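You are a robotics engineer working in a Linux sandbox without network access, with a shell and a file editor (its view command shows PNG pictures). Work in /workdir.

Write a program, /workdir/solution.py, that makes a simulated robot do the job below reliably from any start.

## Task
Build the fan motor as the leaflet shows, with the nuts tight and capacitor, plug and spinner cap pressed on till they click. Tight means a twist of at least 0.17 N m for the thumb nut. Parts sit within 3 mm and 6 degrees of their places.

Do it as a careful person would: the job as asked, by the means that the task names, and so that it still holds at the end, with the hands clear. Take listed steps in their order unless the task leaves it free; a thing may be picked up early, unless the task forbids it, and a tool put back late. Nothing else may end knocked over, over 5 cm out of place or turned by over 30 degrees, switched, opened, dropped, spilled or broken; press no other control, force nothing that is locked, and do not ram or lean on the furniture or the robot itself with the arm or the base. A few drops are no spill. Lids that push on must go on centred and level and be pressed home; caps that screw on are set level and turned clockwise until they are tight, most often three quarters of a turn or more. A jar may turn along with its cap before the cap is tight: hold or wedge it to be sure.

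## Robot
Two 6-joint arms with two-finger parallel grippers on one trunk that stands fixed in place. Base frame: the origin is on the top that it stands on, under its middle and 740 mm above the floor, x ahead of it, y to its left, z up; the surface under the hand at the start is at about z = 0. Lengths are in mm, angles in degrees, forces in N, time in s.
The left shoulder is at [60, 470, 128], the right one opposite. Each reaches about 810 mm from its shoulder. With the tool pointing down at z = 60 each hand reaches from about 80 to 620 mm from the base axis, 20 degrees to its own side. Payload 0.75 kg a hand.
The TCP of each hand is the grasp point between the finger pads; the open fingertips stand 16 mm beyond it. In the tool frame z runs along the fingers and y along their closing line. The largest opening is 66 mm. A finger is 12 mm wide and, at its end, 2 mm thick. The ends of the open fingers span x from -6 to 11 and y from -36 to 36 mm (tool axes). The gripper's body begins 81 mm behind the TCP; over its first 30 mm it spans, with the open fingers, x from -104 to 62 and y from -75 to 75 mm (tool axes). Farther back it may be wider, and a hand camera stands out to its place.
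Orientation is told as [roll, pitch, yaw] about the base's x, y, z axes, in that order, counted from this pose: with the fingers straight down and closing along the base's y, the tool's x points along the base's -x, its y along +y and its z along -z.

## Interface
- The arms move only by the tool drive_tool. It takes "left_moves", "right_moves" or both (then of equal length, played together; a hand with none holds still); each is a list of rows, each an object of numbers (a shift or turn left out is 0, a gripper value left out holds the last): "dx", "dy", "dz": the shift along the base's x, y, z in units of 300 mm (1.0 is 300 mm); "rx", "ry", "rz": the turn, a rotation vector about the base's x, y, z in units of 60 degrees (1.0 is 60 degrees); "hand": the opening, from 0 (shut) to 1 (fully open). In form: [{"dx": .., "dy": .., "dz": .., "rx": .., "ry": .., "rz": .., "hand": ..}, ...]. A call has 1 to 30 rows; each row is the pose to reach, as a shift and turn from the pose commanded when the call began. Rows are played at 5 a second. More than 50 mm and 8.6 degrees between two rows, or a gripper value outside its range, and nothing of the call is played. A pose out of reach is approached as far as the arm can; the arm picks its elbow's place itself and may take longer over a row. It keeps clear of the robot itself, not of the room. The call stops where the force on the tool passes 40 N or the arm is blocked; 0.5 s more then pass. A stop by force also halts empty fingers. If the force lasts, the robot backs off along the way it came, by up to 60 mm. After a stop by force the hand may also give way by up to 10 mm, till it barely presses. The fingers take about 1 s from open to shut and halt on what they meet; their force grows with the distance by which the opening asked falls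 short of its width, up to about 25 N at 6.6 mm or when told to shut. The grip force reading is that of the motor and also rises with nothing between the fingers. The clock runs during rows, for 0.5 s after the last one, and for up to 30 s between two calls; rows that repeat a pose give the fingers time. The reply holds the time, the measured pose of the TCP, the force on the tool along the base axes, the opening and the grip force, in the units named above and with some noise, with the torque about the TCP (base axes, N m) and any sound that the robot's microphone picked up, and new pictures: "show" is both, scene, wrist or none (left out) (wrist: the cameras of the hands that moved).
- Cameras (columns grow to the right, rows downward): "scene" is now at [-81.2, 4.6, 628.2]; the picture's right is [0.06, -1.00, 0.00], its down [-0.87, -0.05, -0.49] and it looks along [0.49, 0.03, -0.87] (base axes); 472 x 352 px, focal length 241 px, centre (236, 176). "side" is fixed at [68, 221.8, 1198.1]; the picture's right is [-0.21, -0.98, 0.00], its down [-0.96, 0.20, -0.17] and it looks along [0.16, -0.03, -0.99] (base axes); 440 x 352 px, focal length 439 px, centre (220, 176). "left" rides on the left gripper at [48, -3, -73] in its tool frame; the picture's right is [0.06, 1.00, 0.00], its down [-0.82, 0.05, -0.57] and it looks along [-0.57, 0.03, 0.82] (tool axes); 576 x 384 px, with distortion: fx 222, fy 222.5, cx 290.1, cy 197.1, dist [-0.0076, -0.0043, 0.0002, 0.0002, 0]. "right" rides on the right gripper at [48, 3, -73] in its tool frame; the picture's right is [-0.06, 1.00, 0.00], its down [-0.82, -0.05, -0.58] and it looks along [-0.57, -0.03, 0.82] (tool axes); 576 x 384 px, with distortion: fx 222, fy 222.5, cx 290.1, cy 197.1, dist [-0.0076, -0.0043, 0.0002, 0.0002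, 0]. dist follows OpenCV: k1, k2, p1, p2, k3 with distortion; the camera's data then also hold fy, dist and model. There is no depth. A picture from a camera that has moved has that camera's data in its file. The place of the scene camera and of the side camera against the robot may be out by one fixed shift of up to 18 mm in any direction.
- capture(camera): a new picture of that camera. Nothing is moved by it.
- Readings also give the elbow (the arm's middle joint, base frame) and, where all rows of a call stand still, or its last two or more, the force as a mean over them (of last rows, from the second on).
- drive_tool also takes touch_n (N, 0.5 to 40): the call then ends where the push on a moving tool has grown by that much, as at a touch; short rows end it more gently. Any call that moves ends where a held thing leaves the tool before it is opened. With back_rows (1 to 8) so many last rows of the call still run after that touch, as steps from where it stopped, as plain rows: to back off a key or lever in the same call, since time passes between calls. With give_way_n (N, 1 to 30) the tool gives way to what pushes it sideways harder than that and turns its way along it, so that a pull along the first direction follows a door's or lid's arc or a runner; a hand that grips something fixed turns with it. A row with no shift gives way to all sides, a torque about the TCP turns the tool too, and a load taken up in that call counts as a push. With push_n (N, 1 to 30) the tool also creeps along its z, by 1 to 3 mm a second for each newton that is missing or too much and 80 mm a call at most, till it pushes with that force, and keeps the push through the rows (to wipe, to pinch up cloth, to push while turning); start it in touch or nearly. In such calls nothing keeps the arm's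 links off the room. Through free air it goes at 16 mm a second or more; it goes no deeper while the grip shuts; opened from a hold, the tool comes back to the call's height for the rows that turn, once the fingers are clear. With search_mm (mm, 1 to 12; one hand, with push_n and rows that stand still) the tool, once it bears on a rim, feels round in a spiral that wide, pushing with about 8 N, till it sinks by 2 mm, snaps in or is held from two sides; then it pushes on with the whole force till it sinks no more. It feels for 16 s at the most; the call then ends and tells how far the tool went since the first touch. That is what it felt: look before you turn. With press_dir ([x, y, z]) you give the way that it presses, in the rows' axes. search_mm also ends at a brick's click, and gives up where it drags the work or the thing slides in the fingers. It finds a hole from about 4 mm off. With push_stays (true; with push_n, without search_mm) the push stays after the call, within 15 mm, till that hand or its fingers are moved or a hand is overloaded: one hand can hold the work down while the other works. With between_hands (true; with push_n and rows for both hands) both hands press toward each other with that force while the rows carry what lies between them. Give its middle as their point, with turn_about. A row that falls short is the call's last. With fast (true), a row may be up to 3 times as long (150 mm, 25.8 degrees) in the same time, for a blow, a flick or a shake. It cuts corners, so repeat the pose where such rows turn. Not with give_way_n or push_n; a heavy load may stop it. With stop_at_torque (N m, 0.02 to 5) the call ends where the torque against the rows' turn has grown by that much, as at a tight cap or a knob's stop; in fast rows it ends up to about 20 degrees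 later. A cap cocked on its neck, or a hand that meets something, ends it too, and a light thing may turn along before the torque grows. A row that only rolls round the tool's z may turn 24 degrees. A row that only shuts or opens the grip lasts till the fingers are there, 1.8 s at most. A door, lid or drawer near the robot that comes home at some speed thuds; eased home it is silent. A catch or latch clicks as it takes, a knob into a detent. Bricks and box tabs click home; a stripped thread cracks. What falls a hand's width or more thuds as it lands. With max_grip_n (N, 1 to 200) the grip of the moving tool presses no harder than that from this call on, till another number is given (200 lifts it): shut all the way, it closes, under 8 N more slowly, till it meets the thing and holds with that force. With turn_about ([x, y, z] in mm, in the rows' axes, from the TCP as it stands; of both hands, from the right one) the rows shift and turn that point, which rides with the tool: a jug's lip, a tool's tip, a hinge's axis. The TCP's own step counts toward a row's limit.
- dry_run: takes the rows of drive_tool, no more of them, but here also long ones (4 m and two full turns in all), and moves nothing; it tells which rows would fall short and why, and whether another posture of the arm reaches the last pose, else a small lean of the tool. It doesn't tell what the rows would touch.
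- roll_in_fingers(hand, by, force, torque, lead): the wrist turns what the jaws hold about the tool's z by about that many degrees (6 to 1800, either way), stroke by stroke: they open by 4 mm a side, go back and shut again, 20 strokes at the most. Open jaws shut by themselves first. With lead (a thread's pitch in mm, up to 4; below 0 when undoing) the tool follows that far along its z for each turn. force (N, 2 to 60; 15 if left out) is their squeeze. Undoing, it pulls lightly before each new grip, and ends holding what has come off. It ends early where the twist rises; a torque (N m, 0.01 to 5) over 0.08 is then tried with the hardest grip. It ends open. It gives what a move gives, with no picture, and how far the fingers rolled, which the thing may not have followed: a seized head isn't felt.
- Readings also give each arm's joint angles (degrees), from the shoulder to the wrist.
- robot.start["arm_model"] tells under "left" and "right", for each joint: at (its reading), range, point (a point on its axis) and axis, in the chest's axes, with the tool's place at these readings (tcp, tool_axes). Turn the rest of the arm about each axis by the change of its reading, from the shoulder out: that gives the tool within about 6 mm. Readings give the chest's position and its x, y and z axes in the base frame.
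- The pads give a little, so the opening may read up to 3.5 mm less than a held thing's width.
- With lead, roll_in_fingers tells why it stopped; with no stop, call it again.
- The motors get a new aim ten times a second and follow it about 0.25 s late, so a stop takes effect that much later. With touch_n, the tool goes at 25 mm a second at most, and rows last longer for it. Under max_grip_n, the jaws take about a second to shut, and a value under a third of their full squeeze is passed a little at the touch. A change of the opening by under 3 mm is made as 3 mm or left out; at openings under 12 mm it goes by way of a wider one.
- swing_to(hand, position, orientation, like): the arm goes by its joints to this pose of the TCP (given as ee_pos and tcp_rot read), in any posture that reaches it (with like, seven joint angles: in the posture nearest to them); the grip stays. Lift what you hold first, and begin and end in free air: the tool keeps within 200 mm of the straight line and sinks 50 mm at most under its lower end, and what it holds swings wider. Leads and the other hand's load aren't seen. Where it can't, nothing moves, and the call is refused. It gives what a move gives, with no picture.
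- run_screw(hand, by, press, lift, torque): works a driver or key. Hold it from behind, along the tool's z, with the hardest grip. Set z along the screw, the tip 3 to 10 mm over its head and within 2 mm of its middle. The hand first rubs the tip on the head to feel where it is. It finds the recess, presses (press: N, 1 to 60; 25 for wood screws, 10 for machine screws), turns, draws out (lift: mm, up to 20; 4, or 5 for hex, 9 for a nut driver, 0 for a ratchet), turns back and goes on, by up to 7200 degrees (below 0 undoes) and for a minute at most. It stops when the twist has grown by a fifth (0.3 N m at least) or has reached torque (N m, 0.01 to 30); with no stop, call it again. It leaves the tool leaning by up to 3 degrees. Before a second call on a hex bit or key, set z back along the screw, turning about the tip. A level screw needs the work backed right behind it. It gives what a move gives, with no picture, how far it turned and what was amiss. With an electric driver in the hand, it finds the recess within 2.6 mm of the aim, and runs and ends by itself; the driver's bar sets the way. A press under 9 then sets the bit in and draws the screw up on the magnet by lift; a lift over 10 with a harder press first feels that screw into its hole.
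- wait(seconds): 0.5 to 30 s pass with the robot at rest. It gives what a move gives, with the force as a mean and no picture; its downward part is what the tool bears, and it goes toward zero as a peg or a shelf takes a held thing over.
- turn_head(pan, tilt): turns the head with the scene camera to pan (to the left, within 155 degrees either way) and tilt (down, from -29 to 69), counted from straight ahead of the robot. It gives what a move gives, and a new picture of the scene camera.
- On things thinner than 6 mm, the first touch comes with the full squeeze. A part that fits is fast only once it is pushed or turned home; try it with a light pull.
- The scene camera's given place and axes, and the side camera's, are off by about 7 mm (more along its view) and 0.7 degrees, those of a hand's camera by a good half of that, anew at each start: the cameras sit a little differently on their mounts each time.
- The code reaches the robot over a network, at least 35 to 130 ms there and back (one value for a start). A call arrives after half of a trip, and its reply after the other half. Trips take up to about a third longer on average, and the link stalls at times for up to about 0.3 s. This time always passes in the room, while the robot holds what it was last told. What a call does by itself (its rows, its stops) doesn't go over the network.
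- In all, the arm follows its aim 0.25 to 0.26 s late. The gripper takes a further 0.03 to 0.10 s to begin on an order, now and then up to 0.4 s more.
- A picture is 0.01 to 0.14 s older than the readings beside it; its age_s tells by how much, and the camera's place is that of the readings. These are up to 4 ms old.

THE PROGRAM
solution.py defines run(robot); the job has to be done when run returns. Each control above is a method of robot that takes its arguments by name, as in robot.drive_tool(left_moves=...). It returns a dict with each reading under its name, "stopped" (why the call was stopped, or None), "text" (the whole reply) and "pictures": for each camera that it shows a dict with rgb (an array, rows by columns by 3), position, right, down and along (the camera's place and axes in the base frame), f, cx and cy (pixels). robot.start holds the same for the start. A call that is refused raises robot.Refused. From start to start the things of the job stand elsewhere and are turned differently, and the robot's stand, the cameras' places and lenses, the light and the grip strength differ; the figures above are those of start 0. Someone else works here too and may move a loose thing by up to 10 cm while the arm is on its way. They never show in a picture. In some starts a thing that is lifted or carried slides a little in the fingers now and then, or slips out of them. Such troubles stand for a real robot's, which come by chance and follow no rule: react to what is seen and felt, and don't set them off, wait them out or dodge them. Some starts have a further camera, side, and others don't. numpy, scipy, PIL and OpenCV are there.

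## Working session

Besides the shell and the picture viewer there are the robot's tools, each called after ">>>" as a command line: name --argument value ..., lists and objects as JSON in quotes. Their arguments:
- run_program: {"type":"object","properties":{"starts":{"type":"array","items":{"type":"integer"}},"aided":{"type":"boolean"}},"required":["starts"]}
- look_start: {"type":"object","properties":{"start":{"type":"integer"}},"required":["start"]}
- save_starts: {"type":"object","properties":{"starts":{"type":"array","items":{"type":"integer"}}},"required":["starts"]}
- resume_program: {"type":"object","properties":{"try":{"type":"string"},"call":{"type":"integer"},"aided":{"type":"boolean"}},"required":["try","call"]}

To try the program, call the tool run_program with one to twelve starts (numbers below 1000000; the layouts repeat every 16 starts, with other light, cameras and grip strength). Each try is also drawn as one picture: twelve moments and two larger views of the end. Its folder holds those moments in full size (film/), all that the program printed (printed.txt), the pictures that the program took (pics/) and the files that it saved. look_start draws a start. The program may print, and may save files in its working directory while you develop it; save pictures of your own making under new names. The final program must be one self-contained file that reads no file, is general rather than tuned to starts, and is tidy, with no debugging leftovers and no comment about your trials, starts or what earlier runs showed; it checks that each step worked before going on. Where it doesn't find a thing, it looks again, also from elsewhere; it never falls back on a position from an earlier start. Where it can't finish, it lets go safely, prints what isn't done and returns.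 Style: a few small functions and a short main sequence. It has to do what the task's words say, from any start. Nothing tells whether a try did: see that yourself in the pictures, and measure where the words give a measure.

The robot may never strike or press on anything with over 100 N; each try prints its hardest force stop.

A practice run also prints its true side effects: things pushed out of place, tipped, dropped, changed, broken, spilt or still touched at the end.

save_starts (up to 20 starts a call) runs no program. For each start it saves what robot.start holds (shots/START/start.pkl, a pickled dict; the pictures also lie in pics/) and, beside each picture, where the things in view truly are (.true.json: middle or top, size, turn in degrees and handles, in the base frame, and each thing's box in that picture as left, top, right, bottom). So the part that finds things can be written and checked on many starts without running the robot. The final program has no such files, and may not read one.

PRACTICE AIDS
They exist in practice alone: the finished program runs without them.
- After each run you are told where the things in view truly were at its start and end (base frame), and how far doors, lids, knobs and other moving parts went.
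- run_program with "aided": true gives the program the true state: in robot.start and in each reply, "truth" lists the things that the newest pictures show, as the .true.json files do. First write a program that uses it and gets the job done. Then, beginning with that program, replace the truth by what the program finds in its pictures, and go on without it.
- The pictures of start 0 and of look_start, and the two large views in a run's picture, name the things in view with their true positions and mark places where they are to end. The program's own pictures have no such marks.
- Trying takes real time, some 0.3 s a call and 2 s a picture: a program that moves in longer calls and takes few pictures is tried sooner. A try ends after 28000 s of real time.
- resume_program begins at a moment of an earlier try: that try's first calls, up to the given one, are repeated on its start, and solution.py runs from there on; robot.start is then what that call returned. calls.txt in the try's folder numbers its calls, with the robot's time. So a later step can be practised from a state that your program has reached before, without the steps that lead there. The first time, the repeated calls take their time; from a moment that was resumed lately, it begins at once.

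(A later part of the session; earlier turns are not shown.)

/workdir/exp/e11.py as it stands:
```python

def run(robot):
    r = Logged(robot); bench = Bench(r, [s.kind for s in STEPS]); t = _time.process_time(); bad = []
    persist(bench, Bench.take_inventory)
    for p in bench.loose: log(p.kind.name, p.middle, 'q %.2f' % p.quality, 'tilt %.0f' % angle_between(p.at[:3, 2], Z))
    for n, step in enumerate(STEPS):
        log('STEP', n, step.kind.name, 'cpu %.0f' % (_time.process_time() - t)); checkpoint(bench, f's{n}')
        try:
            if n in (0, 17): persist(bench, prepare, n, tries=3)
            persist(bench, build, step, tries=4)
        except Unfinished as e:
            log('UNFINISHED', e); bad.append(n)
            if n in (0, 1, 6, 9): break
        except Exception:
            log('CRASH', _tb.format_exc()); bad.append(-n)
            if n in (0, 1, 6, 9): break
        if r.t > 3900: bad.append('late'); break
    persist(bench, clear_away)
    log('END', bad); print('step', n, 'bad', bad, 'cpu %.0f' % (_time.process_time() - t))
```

```bash
cd /workdir; ls; wc -l src/*.py exp/e11.py; cat tools/mk.sh; cat src/k_build.py
```

```text
dev.txt
exp
pics
runs
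shots
solution.py
src
src_old1
src_old2
src_old3
src_old4
src_old5
src_old6
start0
tools
view
   105 src/a_geom.py
   186 src/b_solid.py
   147 src/c_models.py
   179 src/d_arm.py
   242 src/e_view.py
   238 src/f_find.py
    68 src/g_calibrate.py
   153 src/h_plan.py
   177 src/i_bench.py
   194 src/j_handle.py
   128 src/k_build.py
   168 src/l_finish.py
    19 exp/e11.py
  2004 total
#!/bin/bash
# usage: mk.sh exp/e4.py
cd /workdir; cat src/*.py tools/devlog.py $1 > solution.py


# ---------------------------------------------------------------- bringing a part to its place

# A step gives the part, its place on the base, the built-in part that guides it, how far above its place it meets
# rims, below what height it counts as in, and how far the hand may lean.
Step = collections.namedtuple('Step', 'kind place guide rims slack lean', defaults=(3, 15))
STEPS = [
    Step(BEARING, shift(z=24.1), None, [4], 5.5, 0),
    Step(YOKE, shift(z=40.1), None, [67.9]),
    *[Step(kind, turn(Z, angle) @ shift(32.6, 0, 28.6), YOKE, [37.5, 26.1], lean=8)
      for kind, angle in ((RED_POLE, 90), (RED_POLE, 270), (YELLOW_POLE, 0), (YELLOW_POLE, 180))],
    Step(ROTOR, shift(z=24.1), BEARING, [42, 9], 4.5),
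    Step(SPACER, shift(z=70.1), ROTOR, [96, 46.6]),
    Step(BEARING, shift(z=84.1), ROTOR, [82, 32.6]),
    Step(SHIELD, shift(z=66.1), None, [41.9], 2),
    *[Step(NUT, quarter @ shift(STUD, STUD, 97.2), None, [10.8], 7.5, 8) for quarter in QUARTERS],
    Step(PLUG, shift(0, 85, 24.1), None, [9], 4.5, 8),
    Step(CAPACITOR, shift(0, -85, 24.1), None, [8.5], 4.5, 8),
    Step(COLLAR, shift(z=116.7), ROTOR, [49.4]),
    Step(IMPELLER, shift(z=126.7), ROTOR, [39.4]),
    Step(CAP, shift(z=154.2), ROTOR, [11.9], 7, 8),
]
# Where to try a part, along the tool's x and y from where its place is seen. The camera is least sure along x.
PECKS = ((0, 0), (-1.1, 0), (1.1, 0), (-0.5, 0.8), (-0.5, -0.8), (-2, 0), (0, 0), (2, 0), (0.5, 1.2), (0.5, -1.2))


def drift(bench, view):
    """The small move that takes the motor from where it is kept to where this view shows it."""
    base = bench.fixed[BASE]
    others = [(kind, at) for kind, at in view.hand + bench.near(base[:3, 3]) if kind is not BASE]
    fitted = fit(BASE, [view], base, stiffness(1.2, 0.3, lever=view.at[:3, 3] - base[:3, 3]), others)
    log('   base share %.2f len %.0f' % (fitted.share, fitted.length), difference(fitted.at, base) * DEG)
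    dump(view, [(BASE, fitted.at)], 'base', others)
    return fitted.at @ inverse(base)


def beside(bench, part, view, moved):
    """What may hide a built-in part in a view that shows the motor moved by so much."""
    return view.hand + [(kind, moved @ at) for kind, at in bench.near(part.middle, part)]


def place_of(bench, step):
    """Where a step's part belongs, going by how its guide sits."""
    guide = next((part for part in bench.built if part.kind is step.guide), None)
    if not guide:
        return bench.fixed[BASE] @ step.place
    nominal = bench.fixed[BASE] @ next(other.place for other in STEPS if other.kind is step.guide)
    leaning = onto(Z, guide.at[:3, 2]) if step.guide is ROTOR else np.eye(4)
    foot = np.r_[guide.at[:2, 3], nominal[2, 3]]
    return shift(*foot) @ leaning @ shift(*-nominal[:3, 3]) @ bench.fixed[BASE] @ step.place


def over(arm, place, height):
    """The tool's pose that has the part in the hand so far above a place."""
    return place @ shift(z=height) @ inverse(arm.load.at)


def height_over(arm, place):
    return (inverse(place) @ arm.tool @ arm.load.at)[2, 3]


def sight(bench, step, view):
    """Measures the hold, the motor and the guide in one view, and gives the step's place as that view has it."""
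    check_hold(bench.left, view)
    moved = drift(bench, view)
    for guide in [part for part in bench.built if part.kind is step.guide is not BEARING]:
        prior = stiffness(0.3, (1.5, 1.5, 0.5) if guide.kind is ROTOR else 0.4)
        seen = fit(guide.kind, [view], moved @ guide.at, prior, beside(bench, guide, view, moved))
        log('   guide', guide.kind.name, 'share %.2f len %.0f' % (seen.share, seen.length), difference(seen.at, moved @ guide.at) * DEG, 'lean %.1f' % angle_between(seen.at[:3, 2], moved[:3, 2]), off_truth(apply(seen.at, guide.kind.middle)))
        dump(view, [(guide.kind, seen.at)], 'guide', beside(bench, guide, view, moved))
        guide.at = inverse(moved) @ seen.at
    return moved @ place_of(bench, step)


def aim(bench, step):
    """Brings the part in the left hand over its place, turned as suits the arm best, and gives that place."""
    arm, place, height = bench.left, place_of(bench, step), max(step.rims[0], 78 * (step.kind is SHIELD)) + 12
    tools = place @ step.kind.alike @ inverse(arm.load.at)
    spare = arm.solve(shift(z=height + 3) @ tools)[1]
    awkward = costs(arm, tools, arm.gap + 8, bench.relief()).clip(0, 50) + (10 - spare).clip(0) / 5 + 20 * tools[:, 2, 2]
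    arm.load.at = arm.load.at @ inverse(step.kind.alike[awkward.argmin()])
    for _ in range(3):
        goal = over(arm, place, height)
        place = sight(bench, step, bench.look(arm, goal))
        if np.linalg.norm((over(arm, place, height) - goal)[:3, 3]) < 2:
            break
    return place


def dip(arm, place, rim):
    """Lowers the part in the hand a little past a rim by the shoulder alone, whose moves scatter least and press
    lightly. Tells whether the part got past."""
    ready = arm.chain(arm.dipped(arm.solve(over(arm, place, rim))[0], -3))[0]
    if not arm.feel(ready):
        arm.trim(ready, arm.load.at[:3, 3], 0.45)
        log('  over rim', rim, off_place(arm, place))
        arm.drive([arm.dipped(arm.joints, height_over(arm, place) - rim + 7)], 10, True)
    log('  dipped', rim, off_place(arm, place))
    return height_over(arm, place) < rim - 2


def sink(arm, place, slack):
    """Lowers the part in the hand along its guide, till it is in or stops twice in one place."""
    last = np.inf
    while slack < height_over(arm, place) < last - 1.5:
        aside, last = (inverse(place) @ arm.tool @ arm.load.at)[:2, 3], height_over(arm, place)
        arm.touch(over(arm, place @ shift(*aside * 0.6), -6), 8, 15)
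        log('  sunk', off_place(arm, place))


def lower(bench, step):
    """Lowers the part in the left hand to its place, as far as it goes once it is past the rims, and gives that
    place. Where it bears on a rim, it is lifted and tried again a little aside."""
    arm, place, rims = bench.left, aim(bench, step), step.rims
    for peck in PECKS:
        aside = shift(*arm.tool[:2, :2] @ peck) @ place
        if all(dip(arm, aside, rim) for rim in rims):
            sink(arm, aside, step.slack)
        height = height_over(arm, place)
        rims = [rim for rim in step.rims if rim < height + 5]
        log(' PECK', step.kind.name, peck, 'height %.1f' % height, 'IN' if height < step.slack or not rims else 'blocked %.1f' % (height - rims[0]))
        if height < step.slack or not rims:
            return place
        arm.move(shift(z=max(rims[0] - height, 0) + 7) @ arm.tool, speed=30, show='wrist')
        place = sight(bench, step, seen_by(arm))
    arm.move(shift(z=step.rims[0] + 15 - height_over(arm, place)) @ arm.tool, speed=40)
    raise Mishap(f'the {step.kind.name} would not go in')
```

```bash
cd /workdir; cat src/l_finish.py; cat exp/e11.py
```

```text
# ---------------------------------------------------------------- making a part sit

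CLICKING = PLUG, CAPACITOR, CAP


def fingertips_at(tool, spot, middle=PADS[0]):
    """A tool pose, shifted so that its fingertips come to a spot."""
    return shift(*spot - apply(tool, np.array([middle, 0, TIP]))) @ tool


def press(arm, goal, forces):
    """Pushes toward a tool pose, harder each time, till something clicks."""
    for force in forces:
        if not arm.clicked:
            arm.touch(goal, force, 8)
            log('  pressed', force, 'short by %.1f' % (arm.tool - goal)[2, 3], 'push', arm.push, arm.reply.get('heard'))


def tamp(arm, part, place, hold, width):
    """Pushes a part down with the fingertips, above where they held it. Tells whether it went home."""
    top = np.r_[apply(hold, PADS)[:2], 28 if part.kind is PLUG else part.kind.corners[:, 2].max()]
    above = fingertips_at(arm.tool, apply(part.at, top + 5 * Z))
    home = shift(z=apply(place, top)[2] - apply(part.at, top + 5 * Z)[2]) @ above
    arm.grip(2 if part.kind in (ROTOR, CAP) else width - 7)
    if not arm.feel(above):
        arm.trim(above, PADS, 0.6)
    press(arm, shift(z=-10) @ home, (22, 30) if part.kind in CLICKING else (6, 6))
    log('  TAMPED %.1f' % (arm.tool - home)[2, 3])
    return arm.clicked if part.kind in CLICKING else (arm.tool - home)[2, 3] < 4


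def square_up(bench, place):
    """Closes the fingers on a bearing that lies on the rim of its seat, across their last grip, to centre it."""
    arm = bench.left
    tools = np.array([fingertips_at(place @ quarter @ FINGERS_DOWN, apply(place, 6 * Z)) for quarter in QUARTERS])
    goal = tools[np.argmin(costs(arm, tools, 40, bench.relief()).clip(0, 50) + 60 * np.abs(tools[:, :, 1] @ arm.tool[:, 1]).round())]
    goal = drift(bench, bench.look(arm, goal @ shift(z=-APPROACH), opening=40)) @ goal
    if not arm.feel(goal):
        arm.trim(goal, PADS, 0.35)
        arm.grip(27)
    log('  SQUARED', difference(inverse(goal) @ arm.tool, np.eye(4)) * DEG, 'gap %.1f' % arm.gap)
    return True


def screw_on(arm, nut, place):
    """Turns a nut down its stud, and tells whether it came tight. The hand follows it only half the way, which
    keeps it above the rotor's shaft."""
    height = np.clip((nut.at - place)[2, 3], 0, 6)
    upright = onto(arm.tool[:3, 2], -place[:3, 2]) @ arm.tool
    goal = fingertips_at(upright, apply(place, (9 + 0.8 * height) * Z), 1)
    arm.grip(33)
    if arm.feel(goal):
        return False
    arm.trim(goal, PADS, 0.6)
    for _ in range(4):
        arm.note(arm.robot.roll_in_fingers(hand=arm.side, by=900, force=12, torque=0.25, lead=0.5))
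        log('  ROLLED', apply(inverse(place) @ arm.tool, [1, 0, TIP]), 'roll %.0f gap %.1f' % (arm.joints[5], arm.gap), arm.reply['stopped'], arm.reply.get('heard'), arm.reply.get('fingers rolled'), off_truth(apply(place, NUT.middle)))
        arm.lead = arm.lead_for(arm.joints, 0)
        if arm.reply['stopped']:
            return 'torque' in arm.reply['stopped']
    return False


def misfit(part, place):
    """How far a part is from its place: mm to the side, mm in height, and degrees of tilt."""
    x, y, z = (inverse(place) @ part.at)[:3, 3]
    return np.array([np.hypot(x, y), abs(z), angle_between(part.at[:3, 2], place[:3, 2])])


def sits(part, place):
    return part.quality > 0.4 and all(misfit(part, place) < ((3, 3, 4.5) if part.kind is ROTOR else (2, 2, 4.5)))


def inspect(bench, step, view, height):
    """A step's part as a view shows it, at its place or hung up above it, and how that view has the motor moved."""
    moved, place = drift(bench, view), place_of(bench, step)
    others, place = beside(bench, Part(step.kind, place), view, moved), moved @ place
    parts = [track(step.kind, view, place, stiffness((2, 2, 0.3), 4), others, 1.5, 4)]
    if not sits(parts[0], place) or height > 3:
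        for z in (height, *step.rims):
            parts.append(track(step.kind, view, place @ shift(z=z), stiffness((2, 2, 1.5), 5), others))
    part = max(parts, key=lambda part: part.quality + 0.05 * (part is parts[0]))
    log(' SEEN', step.kind.name, 'released at %.1f' % height, np.array([p.quality for p in parts]), difference(inverse(place) @ part.at, np.eye(4)) * DEG, 'sits' if sits(part, place) else 'OFF', off_truth(part.middle))
    dump(view, [(step.kind, part.at)], 'built', others)
    return part, moved


def finish(bench, step, hold, width):
    """Lets go of a part that was lowered to its place, and works on it till it is seen to sit there, and is fast if
    it has to be. A part that won't is left as a loose one."""
    arm, kind, place = bench.left, step.kind, place_of(bench, step)
    opening = roomy(arm, place @ hold, width + np.array([5, 9, 14]), bench.relief())
    height = (inverse(place) @ arm.tool @ inverse(hold))[2, 3]
    done = arm.clicked if kind in CLICKING else kind not in (ROTOR, NUT)
    for tries in range(4, -1, -1):
        part, moved = inspect(bench, step, let_go(arm, opening), height)
        kept = Part(kind, inverse(moved) @ part.at, part.quality)
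        if done and (kind in CLICKING or sits(kept, place)):
            bench.built.append(kept if sits(kept, place) else Part(kind, place))
            return
        if not tries or part.quality < 0.4 or any(misfit(kept, place) > (5, 100, 14)):
            break
        if kind is NUT:
            done = screw_on(arm, part, moved @ place)
        else:
            done = square_up(bench, place) if step is STEPS[0] else tamp(arm, part, moved @ place, hold, width)
        height = 0
    if kept.quality > LIKELY:
        bench.loose.append(kept)
    raise Mishap(f'the {kind.name} does not sit in its place', kept.middle)


def build(bench, step):
    arm = bench.left
    fetch(bench, step.kind, place_of(bench, step), step.lean)
    part, width, arm.clicked = arm.load, arm.gap + 2, False
    try:
        place = lower(bench, step)
        if step.kind in CLICKING:
            press(arm, over(arm, place, -12), (14, 22))
    except Mishap as mishap:
        log('  mishap', mishap)
        if arm.load or not Part(part.kind, arm.tool @ part.at).overlaps(Part(part.kind, place_of(bench, step))):
            raise
    finish(bench, step, inverse(part.at), width)


# ---------------------------------------------------------------- the job

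def prepare(bench, number):
    """Before a step, moves away the parts that the motor would be in the way of by the time they are needed."""
    base = bench.fixed[BASE]
    for part in [part for part in bench.loose if np.linalg.norm((part.middle - base[:3, 3])[:2]) < 170 and part.kind.radius < 40]:
        needed = max(n for n, step in enumerate(STEPS) if step.kind is part.kind)
        relief = bench.relief(but=part)
        reliefs = [relief, Relief([(step.kind, base @ step.place) for step in STEPS[number:needed]], relief.heights)]
        now, later = (min(pick_costs(arm, part.kind, part.at, heights)[0].min() for arm in bench.arms) for heights in reliefs)
        if later > now + 3.5:
            plan = min(moving_plans(bench, part, relief), key=lambda plan: plan.cost)
            if np.isfinite(plan.cost):
                carry_out(bench, plan)


def empty_hands(bench):
    for arm in bench.arms:
        if arm.load:
            put_down(bench, arm)


def persist(bench, job, *arguments, tries=7):
    """Does a job. After a mishap it empties the hands, looks for what went missing and begins again."""
    mishap = None
    for _ in range(tries):
        try:
            if mishap and mishap.spot is not None and bench.missing():
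                bench.search(mishap.spot * [1, 1, 0])
            empty_hands(bench)
            return job(bench, *arguments)
        except Mishap as latest:
            log('MISHAP', latest, latest.spot)
            mishap = latest
    raise Unfinished(str(mishap))


def clear_away(bench):
    bench.go(bench.working, PARKED[bench.working.side])

def run(robot):
    r = Logged(robot); bench = Bench(r, [s.kind for s in STEPS]); t = _time.process_time(); bad = []
    persist(bench, Bench.take_inventory)
    for p in bench.loose: log(p.kind.name, p.middle, 'q %.2f' % p.quality, 'tilt %.0f' % angle_between(p.at[:3, 2], Z))
    for n, step in enumerate(STEPS):
        log('STEP', n, step.kind.name, 'cpu %.0f' % (_time.process_time() - t)); checkpoint(bench, f's{n}')
        try:
            if n in (0, 17): persist(bench, prepare, n, tries=3)
            persist(bench, build, step, tries=4)
        except Unfinished as e:
            log('UNFINISHED', e); bad.append(n)
            if n in (0, 1, 6, 9): break
        except Exception:
            log('CRASH', _tb.format_exc()); bad.append(-n)
            if n in (0, 1, 6, 9): break
        if r.t > 3900: bad.append('late'); break
    persist(bench, clear_away)
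    log('END', bad); print('step', n, 'bad', bad, 'cpu %.0f' % (_time.process_time() - t))
```

```bash
cd /workdir; cat src/d_arm.py; cat src/j_handle.py
```

```text
# ---------------------------------------------------------------- arms

UPPER_ARM, FOREARM, WRIST_TO_TCP = np.array([59.55, 0, 300]), 300.0, 199.7
JOINT_RANGES = np.array([(-170, 170), (-100, 67), (16, 174), (-150, 150), (10, 123), (-172, 172)])
# Degrees that each joint sags for a mm of lever of the elbow, the wrist, the tool and a load of 1 kg, and degrees
# that it trails unloaded.
SAG = np.array([(0, 0, 0, 0), (7, 14, 11, 20), (0, 11, 3, 11), (0, 0, 21, 50), (0, 0, 21, 50), (0, 0, 0, 0)]) / 1e4
FRICTION = np.array([0.18, 0.42, 0.25, 0.18, 0.2, 0.25])
SHOULDER = np.eye(6)[1]
FINGERS_DOWN = pose(np.diag([-1.0, 1, -1]))


def read_pose(reply, side):
    angles = Rotation.from_euler('xyz', reply[side + '_tcp_rot'], degrees=True)
    return pose(angles.as_matrix(), reply[side + '_ee_pos']) @ FINGERS_DOWN


def camera_pose(picture):
    u, _, v = np.linalg.svd(np.transpose([picture['right'], picture['down'], picture['along']]))
    return pose(u @ v, picture['position'])


class Arm:
    """One arm. Its joints sag under their commands and trail them as they move, so the commands lead by as much."""

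    def __init__(self, robot, side):
        self.robot, self.side, self.sign = robot, side, 1 if side == 'left' else -1
        self.shoulder = np.add(robot.start['arm_model'][side]['point'][1], robot.start['chest position']).round()
        self.offsets, self.white, self.clicked = np.zeros(6), None, False
        self.load, self.held_gap, self.fetched_from, self.shunned = None, 0, None, []
        self.note(robot.start)
        self.lead = self.lead_for(self.joints, 0)
        self.mount = inverse(self.tool) @ camera_pose(robot.start['pictures'][side])

    def note(self, reply):
        self.reply = reply
        self.joints = self.solve(read_pose(reply, self.side))[0] + self.offsets
        self.gap = reply[self.side + '_finger_gap']
        self.push = reply[self.side + '_ft_force'][2]
        self.clicked |= any(sound in reply.get('heard', '') for sound in ('click', 'snap'))

    @property
    def tool(self):
        return self.chain(self.joints)[0]

    def chain(self, joints):
        """The tool's pose at these joint angles, and a point and a direction of each joint's axis."""
        axes = (-self.sign * Z, Y, Y, -self.sign * X, Y, -self.sign * X)
        links = (0 * X, UPPER_ARM, FOREARM * X, 0 * X, 0 * X, WRIST_TO_TCP * X)
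        frame, points, directions = shift(*self.shoulder), [], []
        for angle, axis, link in zip(joints - np.array([0, 0, 90, 0, 0, 0]), axes, links):
            points.append(frame[:3, 3])
            directions.append(frame[:3, :3] @ axis)
            frame = frame @ turn(axis, angle) @ shift(*link)
        return frame @ turn(Y, 90), np.array(points), np.array(directions)

    def solve(self, tools):
        """The joint angles for one tool pose or a stack of them, and how many degrees of range each has to spare."""
        x, y, z = np.moveaxis(tools[..., :3, 3] - WRIST_TO_TCP * tools[..., :3, 2] - self.shoulder, -1, 0)
        upper, kink = np.linalg.norm(UPPER_ARM), np.arctan2(UPPER_ARM[0], UPPER_ARM[2])
        bend = np.arccos(np.clip((x * x + y * y + z * z - upper ** 2 - FOREARM ** 2) / (2 * upper * FOREARM), -1, 1))
        lean = np.arctan2(np.hypot(x, y), z) - np.arctan2(FOREARM * np.sin(bend), upper + FOREARM * np.cos(bend))
        heading = np.arctan2(y, x)
        forearm = Rotation.from_euler('yz', np.stack([lean + bend - np.pi / 2, heading], -1).reshape(-1, 2))
        m = np.swapaxes(forearm.as_matrix(), 1, 2).reshape(tools[..., :3, :3].shape) @ tools[..., :3, :3]
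        joints = np.degrees(np.stack([
            -self.sign * heading, lean - kink, bend + kink, -self.sign * np.arctan2(m[..., 1, 2], -m[..., 2, 2]),
            np.arccos(m[..., 0, 2].clip(-1, 1)), -self.sign * np.arctan2(m[..., 0, 1], -m[..., 0, 0])], -1))
        return joints, np.minimum(joints - JOINT_RANGES[:, 0], JOINT_RANGES[:, 1] - joints).min(axis=-1)

    def line(self, goal, joints):
        """Joint angles along the straight line to a tool pose, from where these joint angles put the tool."""
        start = self.chain(joints)[0]
        step = difference(goal, start)
        count = int(max(np.linalg.norm(step[:3]) / 20, np.degrees(np.linalg.norm(step[3:])) / 8)) + 1
        path = self.solve(np.array([nudged(start, step * n / count) for n in range(1, count + 1)]))[0]
        return list(np.unwrap(np.r_[[joints], path], period=360, axis=0)[1:])

    def lead_for(self, joints, ways):
        """How far the command lies from these joint angles while each joint moves up (1) or down (-1) or rests (0)."""
        tool, pivots, axes = self.chain(joints)
        load, mass = (apply(tool, self.load.middle), self.load.kind.mass) if self.load else (tool[:3, 3], 0)
        levers = np.cross(axes[:, None], np.array([pivots[2], pivots[3], tool[:3, 3], load]) - pivots[:, None]) @ -Z
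        sag = (SAG * levers) @ [1, 1, 1, mass]
        return ways * (FRICTION + 0.45 * np.abs(sag)) - sag

    def within_friction(self, factor):
        return self.lead.clip(self.lead_for(self.joints, -factor), self.lead_for(self.joints, factor))

    def commands(self, path, speed):
        """Joint commands that take the joints along a path at up to so many mm a second, and the way that each
        joint moves last. The first command only takes up the friction."""
        result, ways = [], np.zeros(6)
        for last, joints in zip([self.joints, *path], path):
            turned = np.where(np.abs(joints - last) > 0.05, np.sign(joints - last), ways)
            if not result or np.any(turned != ways):
                result.append(last + self.lead_for(last, 0.7 * turned))
            ways, gone = turned, difference(self.chain(joints)[0], self.chain(last)[0])
            count = int(max(np.linalg.norm(gone[:3]) / (speed / 5), np.degrees(np.linalg.norm(gone[3:])) / 7.5)) + 1
            result += list(np.linspace(result[-1], joints + self.lead_for(joints, ways), count + 1)[1:])
        return result, ways

    def send(self, commands, opening=None, **options):
        """One call that plays joint commands, or none; tells whether it was stopped."""
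        poses = [self.chain(joints - self.offsets)[0] for joints in [self.joints + self.lead, *commands]]
        steps = [difference(goal, poses[0]) / np.repeat([300, np.pi / 3], 3) for goal in poses[1:]]
        rows = [dict(zip(('dx', 'dy', 'dz', 'rx', 'ry', 'rz'), step.tolist())) for step in steps] or [{}, {}]
        if opening is not None:
            rows = [dict(row, hand=min(opening / 66, 1)) for row in rows]
        command = commands[-1] if len(commands) else self.joints + self.lead
        self.note(self.robot.drive_tool(**{self.side + '_moves': rows}, **options))
        self.lead, stopped = command - self.joints, self.reply['stopped']
        if stopped:
            self.lead = self.lead_for(self.joints, -0.7 * SHOULDER) * ('the measured one' not in stopped)
        if self.load and self.gap < self.held_gap - 3:
            load, self.load = self.load, None
            raise Mishap(f'the {load.kind.name} slipped out of the fingers', apply(self.tool, load.middle))
        return bool(stopped)

    def drive(self, path, speed=200, touching=False, show='none', **options):
        """Takes the joints along a path and tells whether they were stopped. A move through free air also shows how
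        far the commands truly lead."""
        (commands, ways), chunk = self.commands(path, speed), 22
        if 'touch_n' in options:
            self.send([commands.pop(0)])
        commands += commands[-1:] * (show != 'none')
        for first in range(0, len(commands), chunk):
            if self.send(commands[first:first + chunk], show=show if first + chunk >= len(commands) else 'none', **options):
                return True
        if not touching:
            self.lead += np.where(ways, 0.6 * (self.lead_for(self.joints, ways) - self.lead), 0)
            self.lead = self.within_friction(1.4)
        return False

    def move(self, goal, **options):
        """A straight line to a tool pose."""
        return self.drive(self.line(goal, self.joints), **options)

    def touch(self, goal, force=10, speed=25):
        """A straight line to a tool pose that ends where the hand bears on something; tells whether it does."""
        return self.move(goal, touching=True, touch_n=force, speed=speed)

    def feel(self, goal):
        """Like touch, but a touch only counts if it comes twice in one place, as friction feels much the same."""
        for _ in range(4):
            before = self.tool
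            if not self.touch(goal):
                return False
            if np.linalg.norm((self.tool - before)[:3, 3]) < 2.5:
                break
        return True

    def grip(self, opening, **options):
        self.send([], opening, **options)

    def trim(self, goal, point, tolerance, tries=3):
        """Works off what friction leaves of the way to a tool pose, as seen at a point in the tool's axes. Small
        errors go by the shoulder and the wrist alone, whose moves scatter least."""
        used, scale = [1, 3, 4, 5], np.array([1, 1, 1, 50])
        for number in range(tries):
            tool, pivots, axes = self.chain(self.joints)
            here = apply(tool, point)
            slopes = twist(pivots, axes, here)[[0, 1, 2, 5]][:, used] * scale[:, None]
            step = np.linalg.solve(slopes, np.r_[apply(goal, point) - here, difference(goal, tool)[5]] * scale)
            sizes = np.abs(step) * np.linalg.norm(slopes, axis=0)
            needed = sizes > np.maximum(tolerance * (1 + number / 4), [1, 0, 0, 0])
            log('    trim off', apply(goal, point) - here, 'tilt', difference(goal, tool)[3:] * 57.3, 'lead', self.lead - self.lead_for(self.joints, 0), 'push', self.push)
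            if not needed.any():
                return
            if sizes[1:3].max() > 2.5:
                self.move(goal, speed=40)
            else:
                self.drive([self.joints + np.degrees(step * needed) @ np.eye(6)[used]])

    def dipped(self, joints, mm):
        """The joint angles at which a turn of the shoulder alone has lowered the tool by so many mm."""
        return joints + SHOULDER * np.degrees(mm / np.linalg.norm((self.chain(joints)[0][:3, 3] - self.shoulder)[:2]))


# ---------------------------------------------------------------- picking up and putting down

SPARE_OPENINGS = np.array([SPARE_OPENING, 15, 22])


def swung(degrees, slide=0):
    """In the tool's axes, a turn about the line between the finger pads, and a slide along the fingers."""
    return shift(*PADS + slide * Z) @ turn(Y, degrees) @ shift(*-PADS)


def pick_costs(arm, kind, at, relief):
    """What it costs to take a part with each of its grips, and the pose, among those that look alike, to take it at."""
    grips = GRIPS[kind]
    table = costs(arm, (at @ kind.alike)[:, None] @ grips.holds, grips.widths + SPARE_OPENING, relief)
    return table.min(axis=0) + grips.costs, at @ kind.alike[table.argmin(axis=0)]


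def best_put(bench, arm, kind, holds, widths, extras, relief, near):
    """The best way to set a part down for the left hand from one of these holds, each with its extra cost: the
    whole cost, the hold's number and the part's pose. If it is laid on its side, standing it up is part of the cost."""
    def best(places, onward):
        table = costs(arm, places[:, None] @ holds, widths + SPARE_OPENING, relief) + onward[:, None] + extras
        place, hold = np.unravel_index(table.argmin(), table.shape)
        return table.min(), hold, places[place]

    rests, upright = resting(kind)
    spots, onward = free_spots({arm, bench.left}, relief, np.linalg.norm(apply(rests[0], kind.hull)[:, :2], axis=1).max(), near)
    places, onward = (spots[:, None] @ YAWS).reshape(-1, 1, 4, 4) @ rests, onward.repeat(len(YAWS))[:, None]
    stood = best(places[:, upright].reshape(-1, 4, 4), onward.repeat(upright.sum()))
    grips = Grips(*(column[GRIPS[kind].halfway] for column in GRIPS[kind]))
    if stood[0] < extras.min() + 5.5 or not len(grips.holds):
        return stood
    tables = np.array([costs(other, places[:, :, None] @ grips.holds, grips.widths + SPARE_OPENING, relief) for other in bench.arms])
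    standing = (tables + onward[..., None])[:, :, upright].min(axis=(1, 2), keepdims=True) + grips.costs
    onward = onward + 4 + (tables + standing).min(axis=(0, 3))
    kept = np.isfinite(onward) & ~upright & (relief.settle(kind, places)[..., 2, 3] < places[..., 2, 3] + 0.5)
    return min(stood, best(places[kept], onward[kept]), key=lambda put: put[0]) if kept.any() else stood


def refit(bench, part, view):
    """Updates a loose part from a close view; a part that doesn't show there is lost."""
    mm, degrees = (1, 3) if part.leans else (0.5, 0.5)
    rested = bench.ground().settle(part.kind, part.at, 2 * part.leans)
    expected = rested if abs((rested - part.at)[2, 3]) < 3.5 else part.at
    prior = stiffness((3, 3, mm), (degrees, degrees, 6), lever=part.middle - part.at[:3, 3])
    seen = track(part.kind, view, expected, prior, bench.near(part.middle, part))
    log('   refit', part.kind.name, 'q %.2f' % seen.quality, np.array(DBG[-2:])[:, 2].astype(float), difference(seen.at, part.at) * DEG)
    dump(view, [(part.kind, seen.at)], 'refit')
    if seen.quality < 0.42:
        bench.loose.remove(part)
        raise Mishap(f'the {part.kind.name} is no longer where it was', part.middle)
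    part.at = seen.at


def check_hold(arm, view):
    """Measures how the part lies in the fingers, where it may have swung or slid. The rotor, which is seen along
    its shaft, shows too little of its depth."""
    load, slides = arm.load, (0,) if arm.load.kind is ROTOR else (0, -3.5, 3.5, -7, 7)
    expected = view.tool @ load.at
    prior = stiffness((1.5, 0.4, 0.1 if load.kind is ROTOR else 1), (3, 5, 1.5), view.tool, apply(view.tool, PADS) - expected[:3, 3])
    fits = []
    for swings in ((0, -10, 10), (-22, 22, -36, 36)):
        starts = [view.tool @ swung(degrees, slide) @ load.at for degrees in swings for slide in slides]
        fits += [fit(load.kind, [view], at, prior, view.hand[:2], masked=False) for at in starts]
        best = max(fits, key=lambda fitted: fitted.share * (1.2 if fitted is fits[0] else 1))
        if best.share > 0.3:
            break
    log('   hold', load.kind.name, 'gap %.1f len %.0f' % (arm.gap, best.length), np.array([best.share, fits[0].share]), difference(inverse(view.tool) @ best.at, load.at) * DEG, off_truth(apply(best.at, load.kind.middle)))
    dump(view, [(load.kind, best.at)], 'hold')
    if best.share > 0.2:
        load.at = inverse(view.tool) @ best.at


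def pick(bench, arm, part, hold, width):
    """Takes a loose part, with the tool at a pose given in the part's axes, and lifts it."""
    opening = roomy(arm, part.at @ hold, width + SPARE_OPENINGS, bench.relief(but=part))
    for _ in range(3):
        before = part.middle
        refit(bench, part, bench.look(arm, part.at @ hold @ shift(z=-APPROACH), opening=opening))
        if np.linalg.norm(part.middle - before) < 4:
            break
    goal = part.at @ hold
    if not arm.feel(goal):
        arm.trim(goal, PADS, 0.9)
    log('   at grip', difference(inverse(goal) @ arm.tool, np.eye(4)) * DEG, 'push', arm.push)
    if np.linalg.norm((arm.tool - goal)[:3, 3]) < 4:
        arm.grip(0)
    log('   gripped gap %.1f (width %.1f) force %.1f' % (arm.gap, width, arm.reply[arm.side + '_finger_force']))
    if not 0.82 * width - 4 < arm.gap < width + 2:
        arm.shunned.append(goal)
        let_go(arm, opening)
        bench.loose.remove(part)
        raise Mishap(f'the fingers missed the {part.kind.name}', part.middle)
    bench.loose.remove(part)
    at = inverse(arm.tool) @ part.at
    arm.load, arm.held_gap, arm.fetched_from = Part(part.kind, shift(y=-apply(at @ hold, PADS)[1]) @ at), arm.gap, part.at
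    arm.move(shift(z=35) @ arm.tool, speed=60, show='wrist')
    check_hold(arm, seen_by(arm))


def let_go(arm, opening):
    """Opens the hand and draws it back; gives the view from there."""
    arm.load = None
    arm.grip(max(opening, arm.gap))
    arm.move(arm.tool @ shift(z=-APPROACH), speed=70, show='wrist')
    return seen_by(arm)


def put_down(bench, arm):
    """Sets the part in a hand down on a free spot that the left hand reaches, or else where it came from. It may
    come down a little askew, and right itself."""
    load, width, relief, askew = arm.load, arm.gap + 2, bench.relief(), np.array([0, -3, 3, -6, 6])
    holds = np.array([inverse(load.at) @ swung(degrees) for degrees in askew])
    cost, best, place = best_put(bench, arm, load.kind, holds, width, np.abs(askew) * (0.3 + load.kind.mass), relief, arm.tool[:3, 3] * [1, 1, 0])
    place = place if np.isfinite(cost) else arm.fetched_from
    log('  put', load.kind.name, 'cost', cost, 'at', place[:3, 3], 'axis', place[:3, 2])
    set_down(bench, arm, place, swung(askew[best]), roomy(arm, place @ holds[best], width + SPARE_OPENINGS, relief))


def set_down(bench, arm, place, swing, opening):
    load = arm.load
    check_hold(arm, bench.look(arm, shift(z=18) @ place @ inverse(load.at) @ swing))
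    goal = place @ inverse(load.at) @ swing
    arm.move(shift(z=5) @ goal, speed=50)
    arm.touch(shift(z=-8) @ goal, 6, 12)
    log('   down', difference(arm.tool @ load.at, place) * DEG, 'push', arm.push)
    part = Part(load.kind, shift(*(apply(arm.tool, load.middle) - apply(place, load.kind.middle))[:2]) @ place)
    bench.loose.append(part)
    refit(bench, part, let_go(arm, opening))


# A plan gives its cost, the arm, the part, the pose to take it at, the grip, and whether it can then go straight in.
Plan = collections.namedtuple('Plan', 'cost arm part at grip direct')


def moving_plans(bench, part, relief):
    """For each arm, the best way to take a part and set it down elsewhere."""
    grips = GRIPS[part.kind]
    for arm in bench.arms:
        picking, poses = pick_costs(arm, part.kind, part.at, relief)
        some = np.union1d(np.argsort(picking)[:40], np.flatnonzero(grips.halfway | (grips.leans > 125)))
        some = some[np.isfinite(picking[some])]
        if len(some):
            cost, best, _ = best_put(bench, arm, part.kind, grips.holds[some], grips.widths[some], picking[some], relief, part.middle * [1, 1, 0])
            yield Plan(3 + cost, arm, part, poses[some[best]], some[best], False)


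def best_plan(bench, parts, fitting):
    """The best way to get one of these parts nearer its place, given what it costs to fit it with each grip."""
    plans, reliefs = [], [bench.relief(but=part) for part in parts]
    for part, relief in zip(parts, reliefs):
        picking, poses = pick_costs(bench.left, part.kind, part.at, relief)
        best = np.argmin(picking + fitting)
        plans.append(Plan(picking[best] + fitting[best], bench.left, part, poses[best], best, True))
    for part, relief in zip(parts, reliefs):
        if min(plan.cost for plan in plans) > 4 + 2 * (len(plans) > len(parts)):
            plans += moving_plans(bench, part, relief)
    log(' plans', np.array([plan.cost for plan in plans]))
    return min(plans, key=lambda plan: plan.cost)


def carry_out(bench, plan):
    grips, plan.part.at = GRIPS[plan.part.kind], plan.at
    log(' plan', plan.part.kind.name, plan.part.middle, 'direct' if plan.direct else 'move', plan.arm.side, 'cost %.1f lean %.0f width %.0f tool tilt %.0f' % (plan.cost, grips.leans[plan.grip], grips.widths[plan.grip], angle_between((plan.at @ grips.holds[plan.grip])[:3, 2], -Z)))
    pick(bench, plan.arm, plan.part, grips.holds[plan.grip], grips.widths[plan.grip])
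    if not plan.direct:
        put_down(bench, plan.arm)


def fetch(bench, kind, place, lean):
    """Gets a part into the left hand, held so that it can go to its place with the hand leaning no more than so
    many degrees. A part that is out of reach or lies on its side is first set down nearer or upright."""
    grips = GRIPS[kind]
    fitting = costs(bench.left, (place @ kind.alike)[:, None] @ grips.holds, grips.widths + 7, bench.relief()).min(axis=0)
    fitting = np.where(grips.leans <= lean, fitting + grips.leans / 12, np.inf)
    log(' fitting', fitting.min(), grips.leans[fitting.argmin()], grips.widths[fitting.argmin()], grips.costs[fitting.argmin()])
    if not np.isfinite(fitting.min()):
        raise Unfinished(f'the hand has no room to fit the {kind.name}')
    for _ in range(5):
        if not any(part.kind is kind for part in bench.loose):
            bench.take_inventory()
        parts = [part for part in bench.loose if part.kind is kind]
        if not parts:
            raise Unfinished(f'no {kind.name} was found')
        parts = [part for part in parts if part.overlaps(Part(kind, place))] or parts
        plan = best_plan(bench, parts, fitting - fitting.min())
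        if not np.isfinite(plan.cost):
            raise Unfinished(f'the hand has no room to take the {kind.name}')
        carry_out(bench, plan)
        if plan.direct:
            return
    raise Mishap(f'the {kind.name} could not be brought within reach')
```

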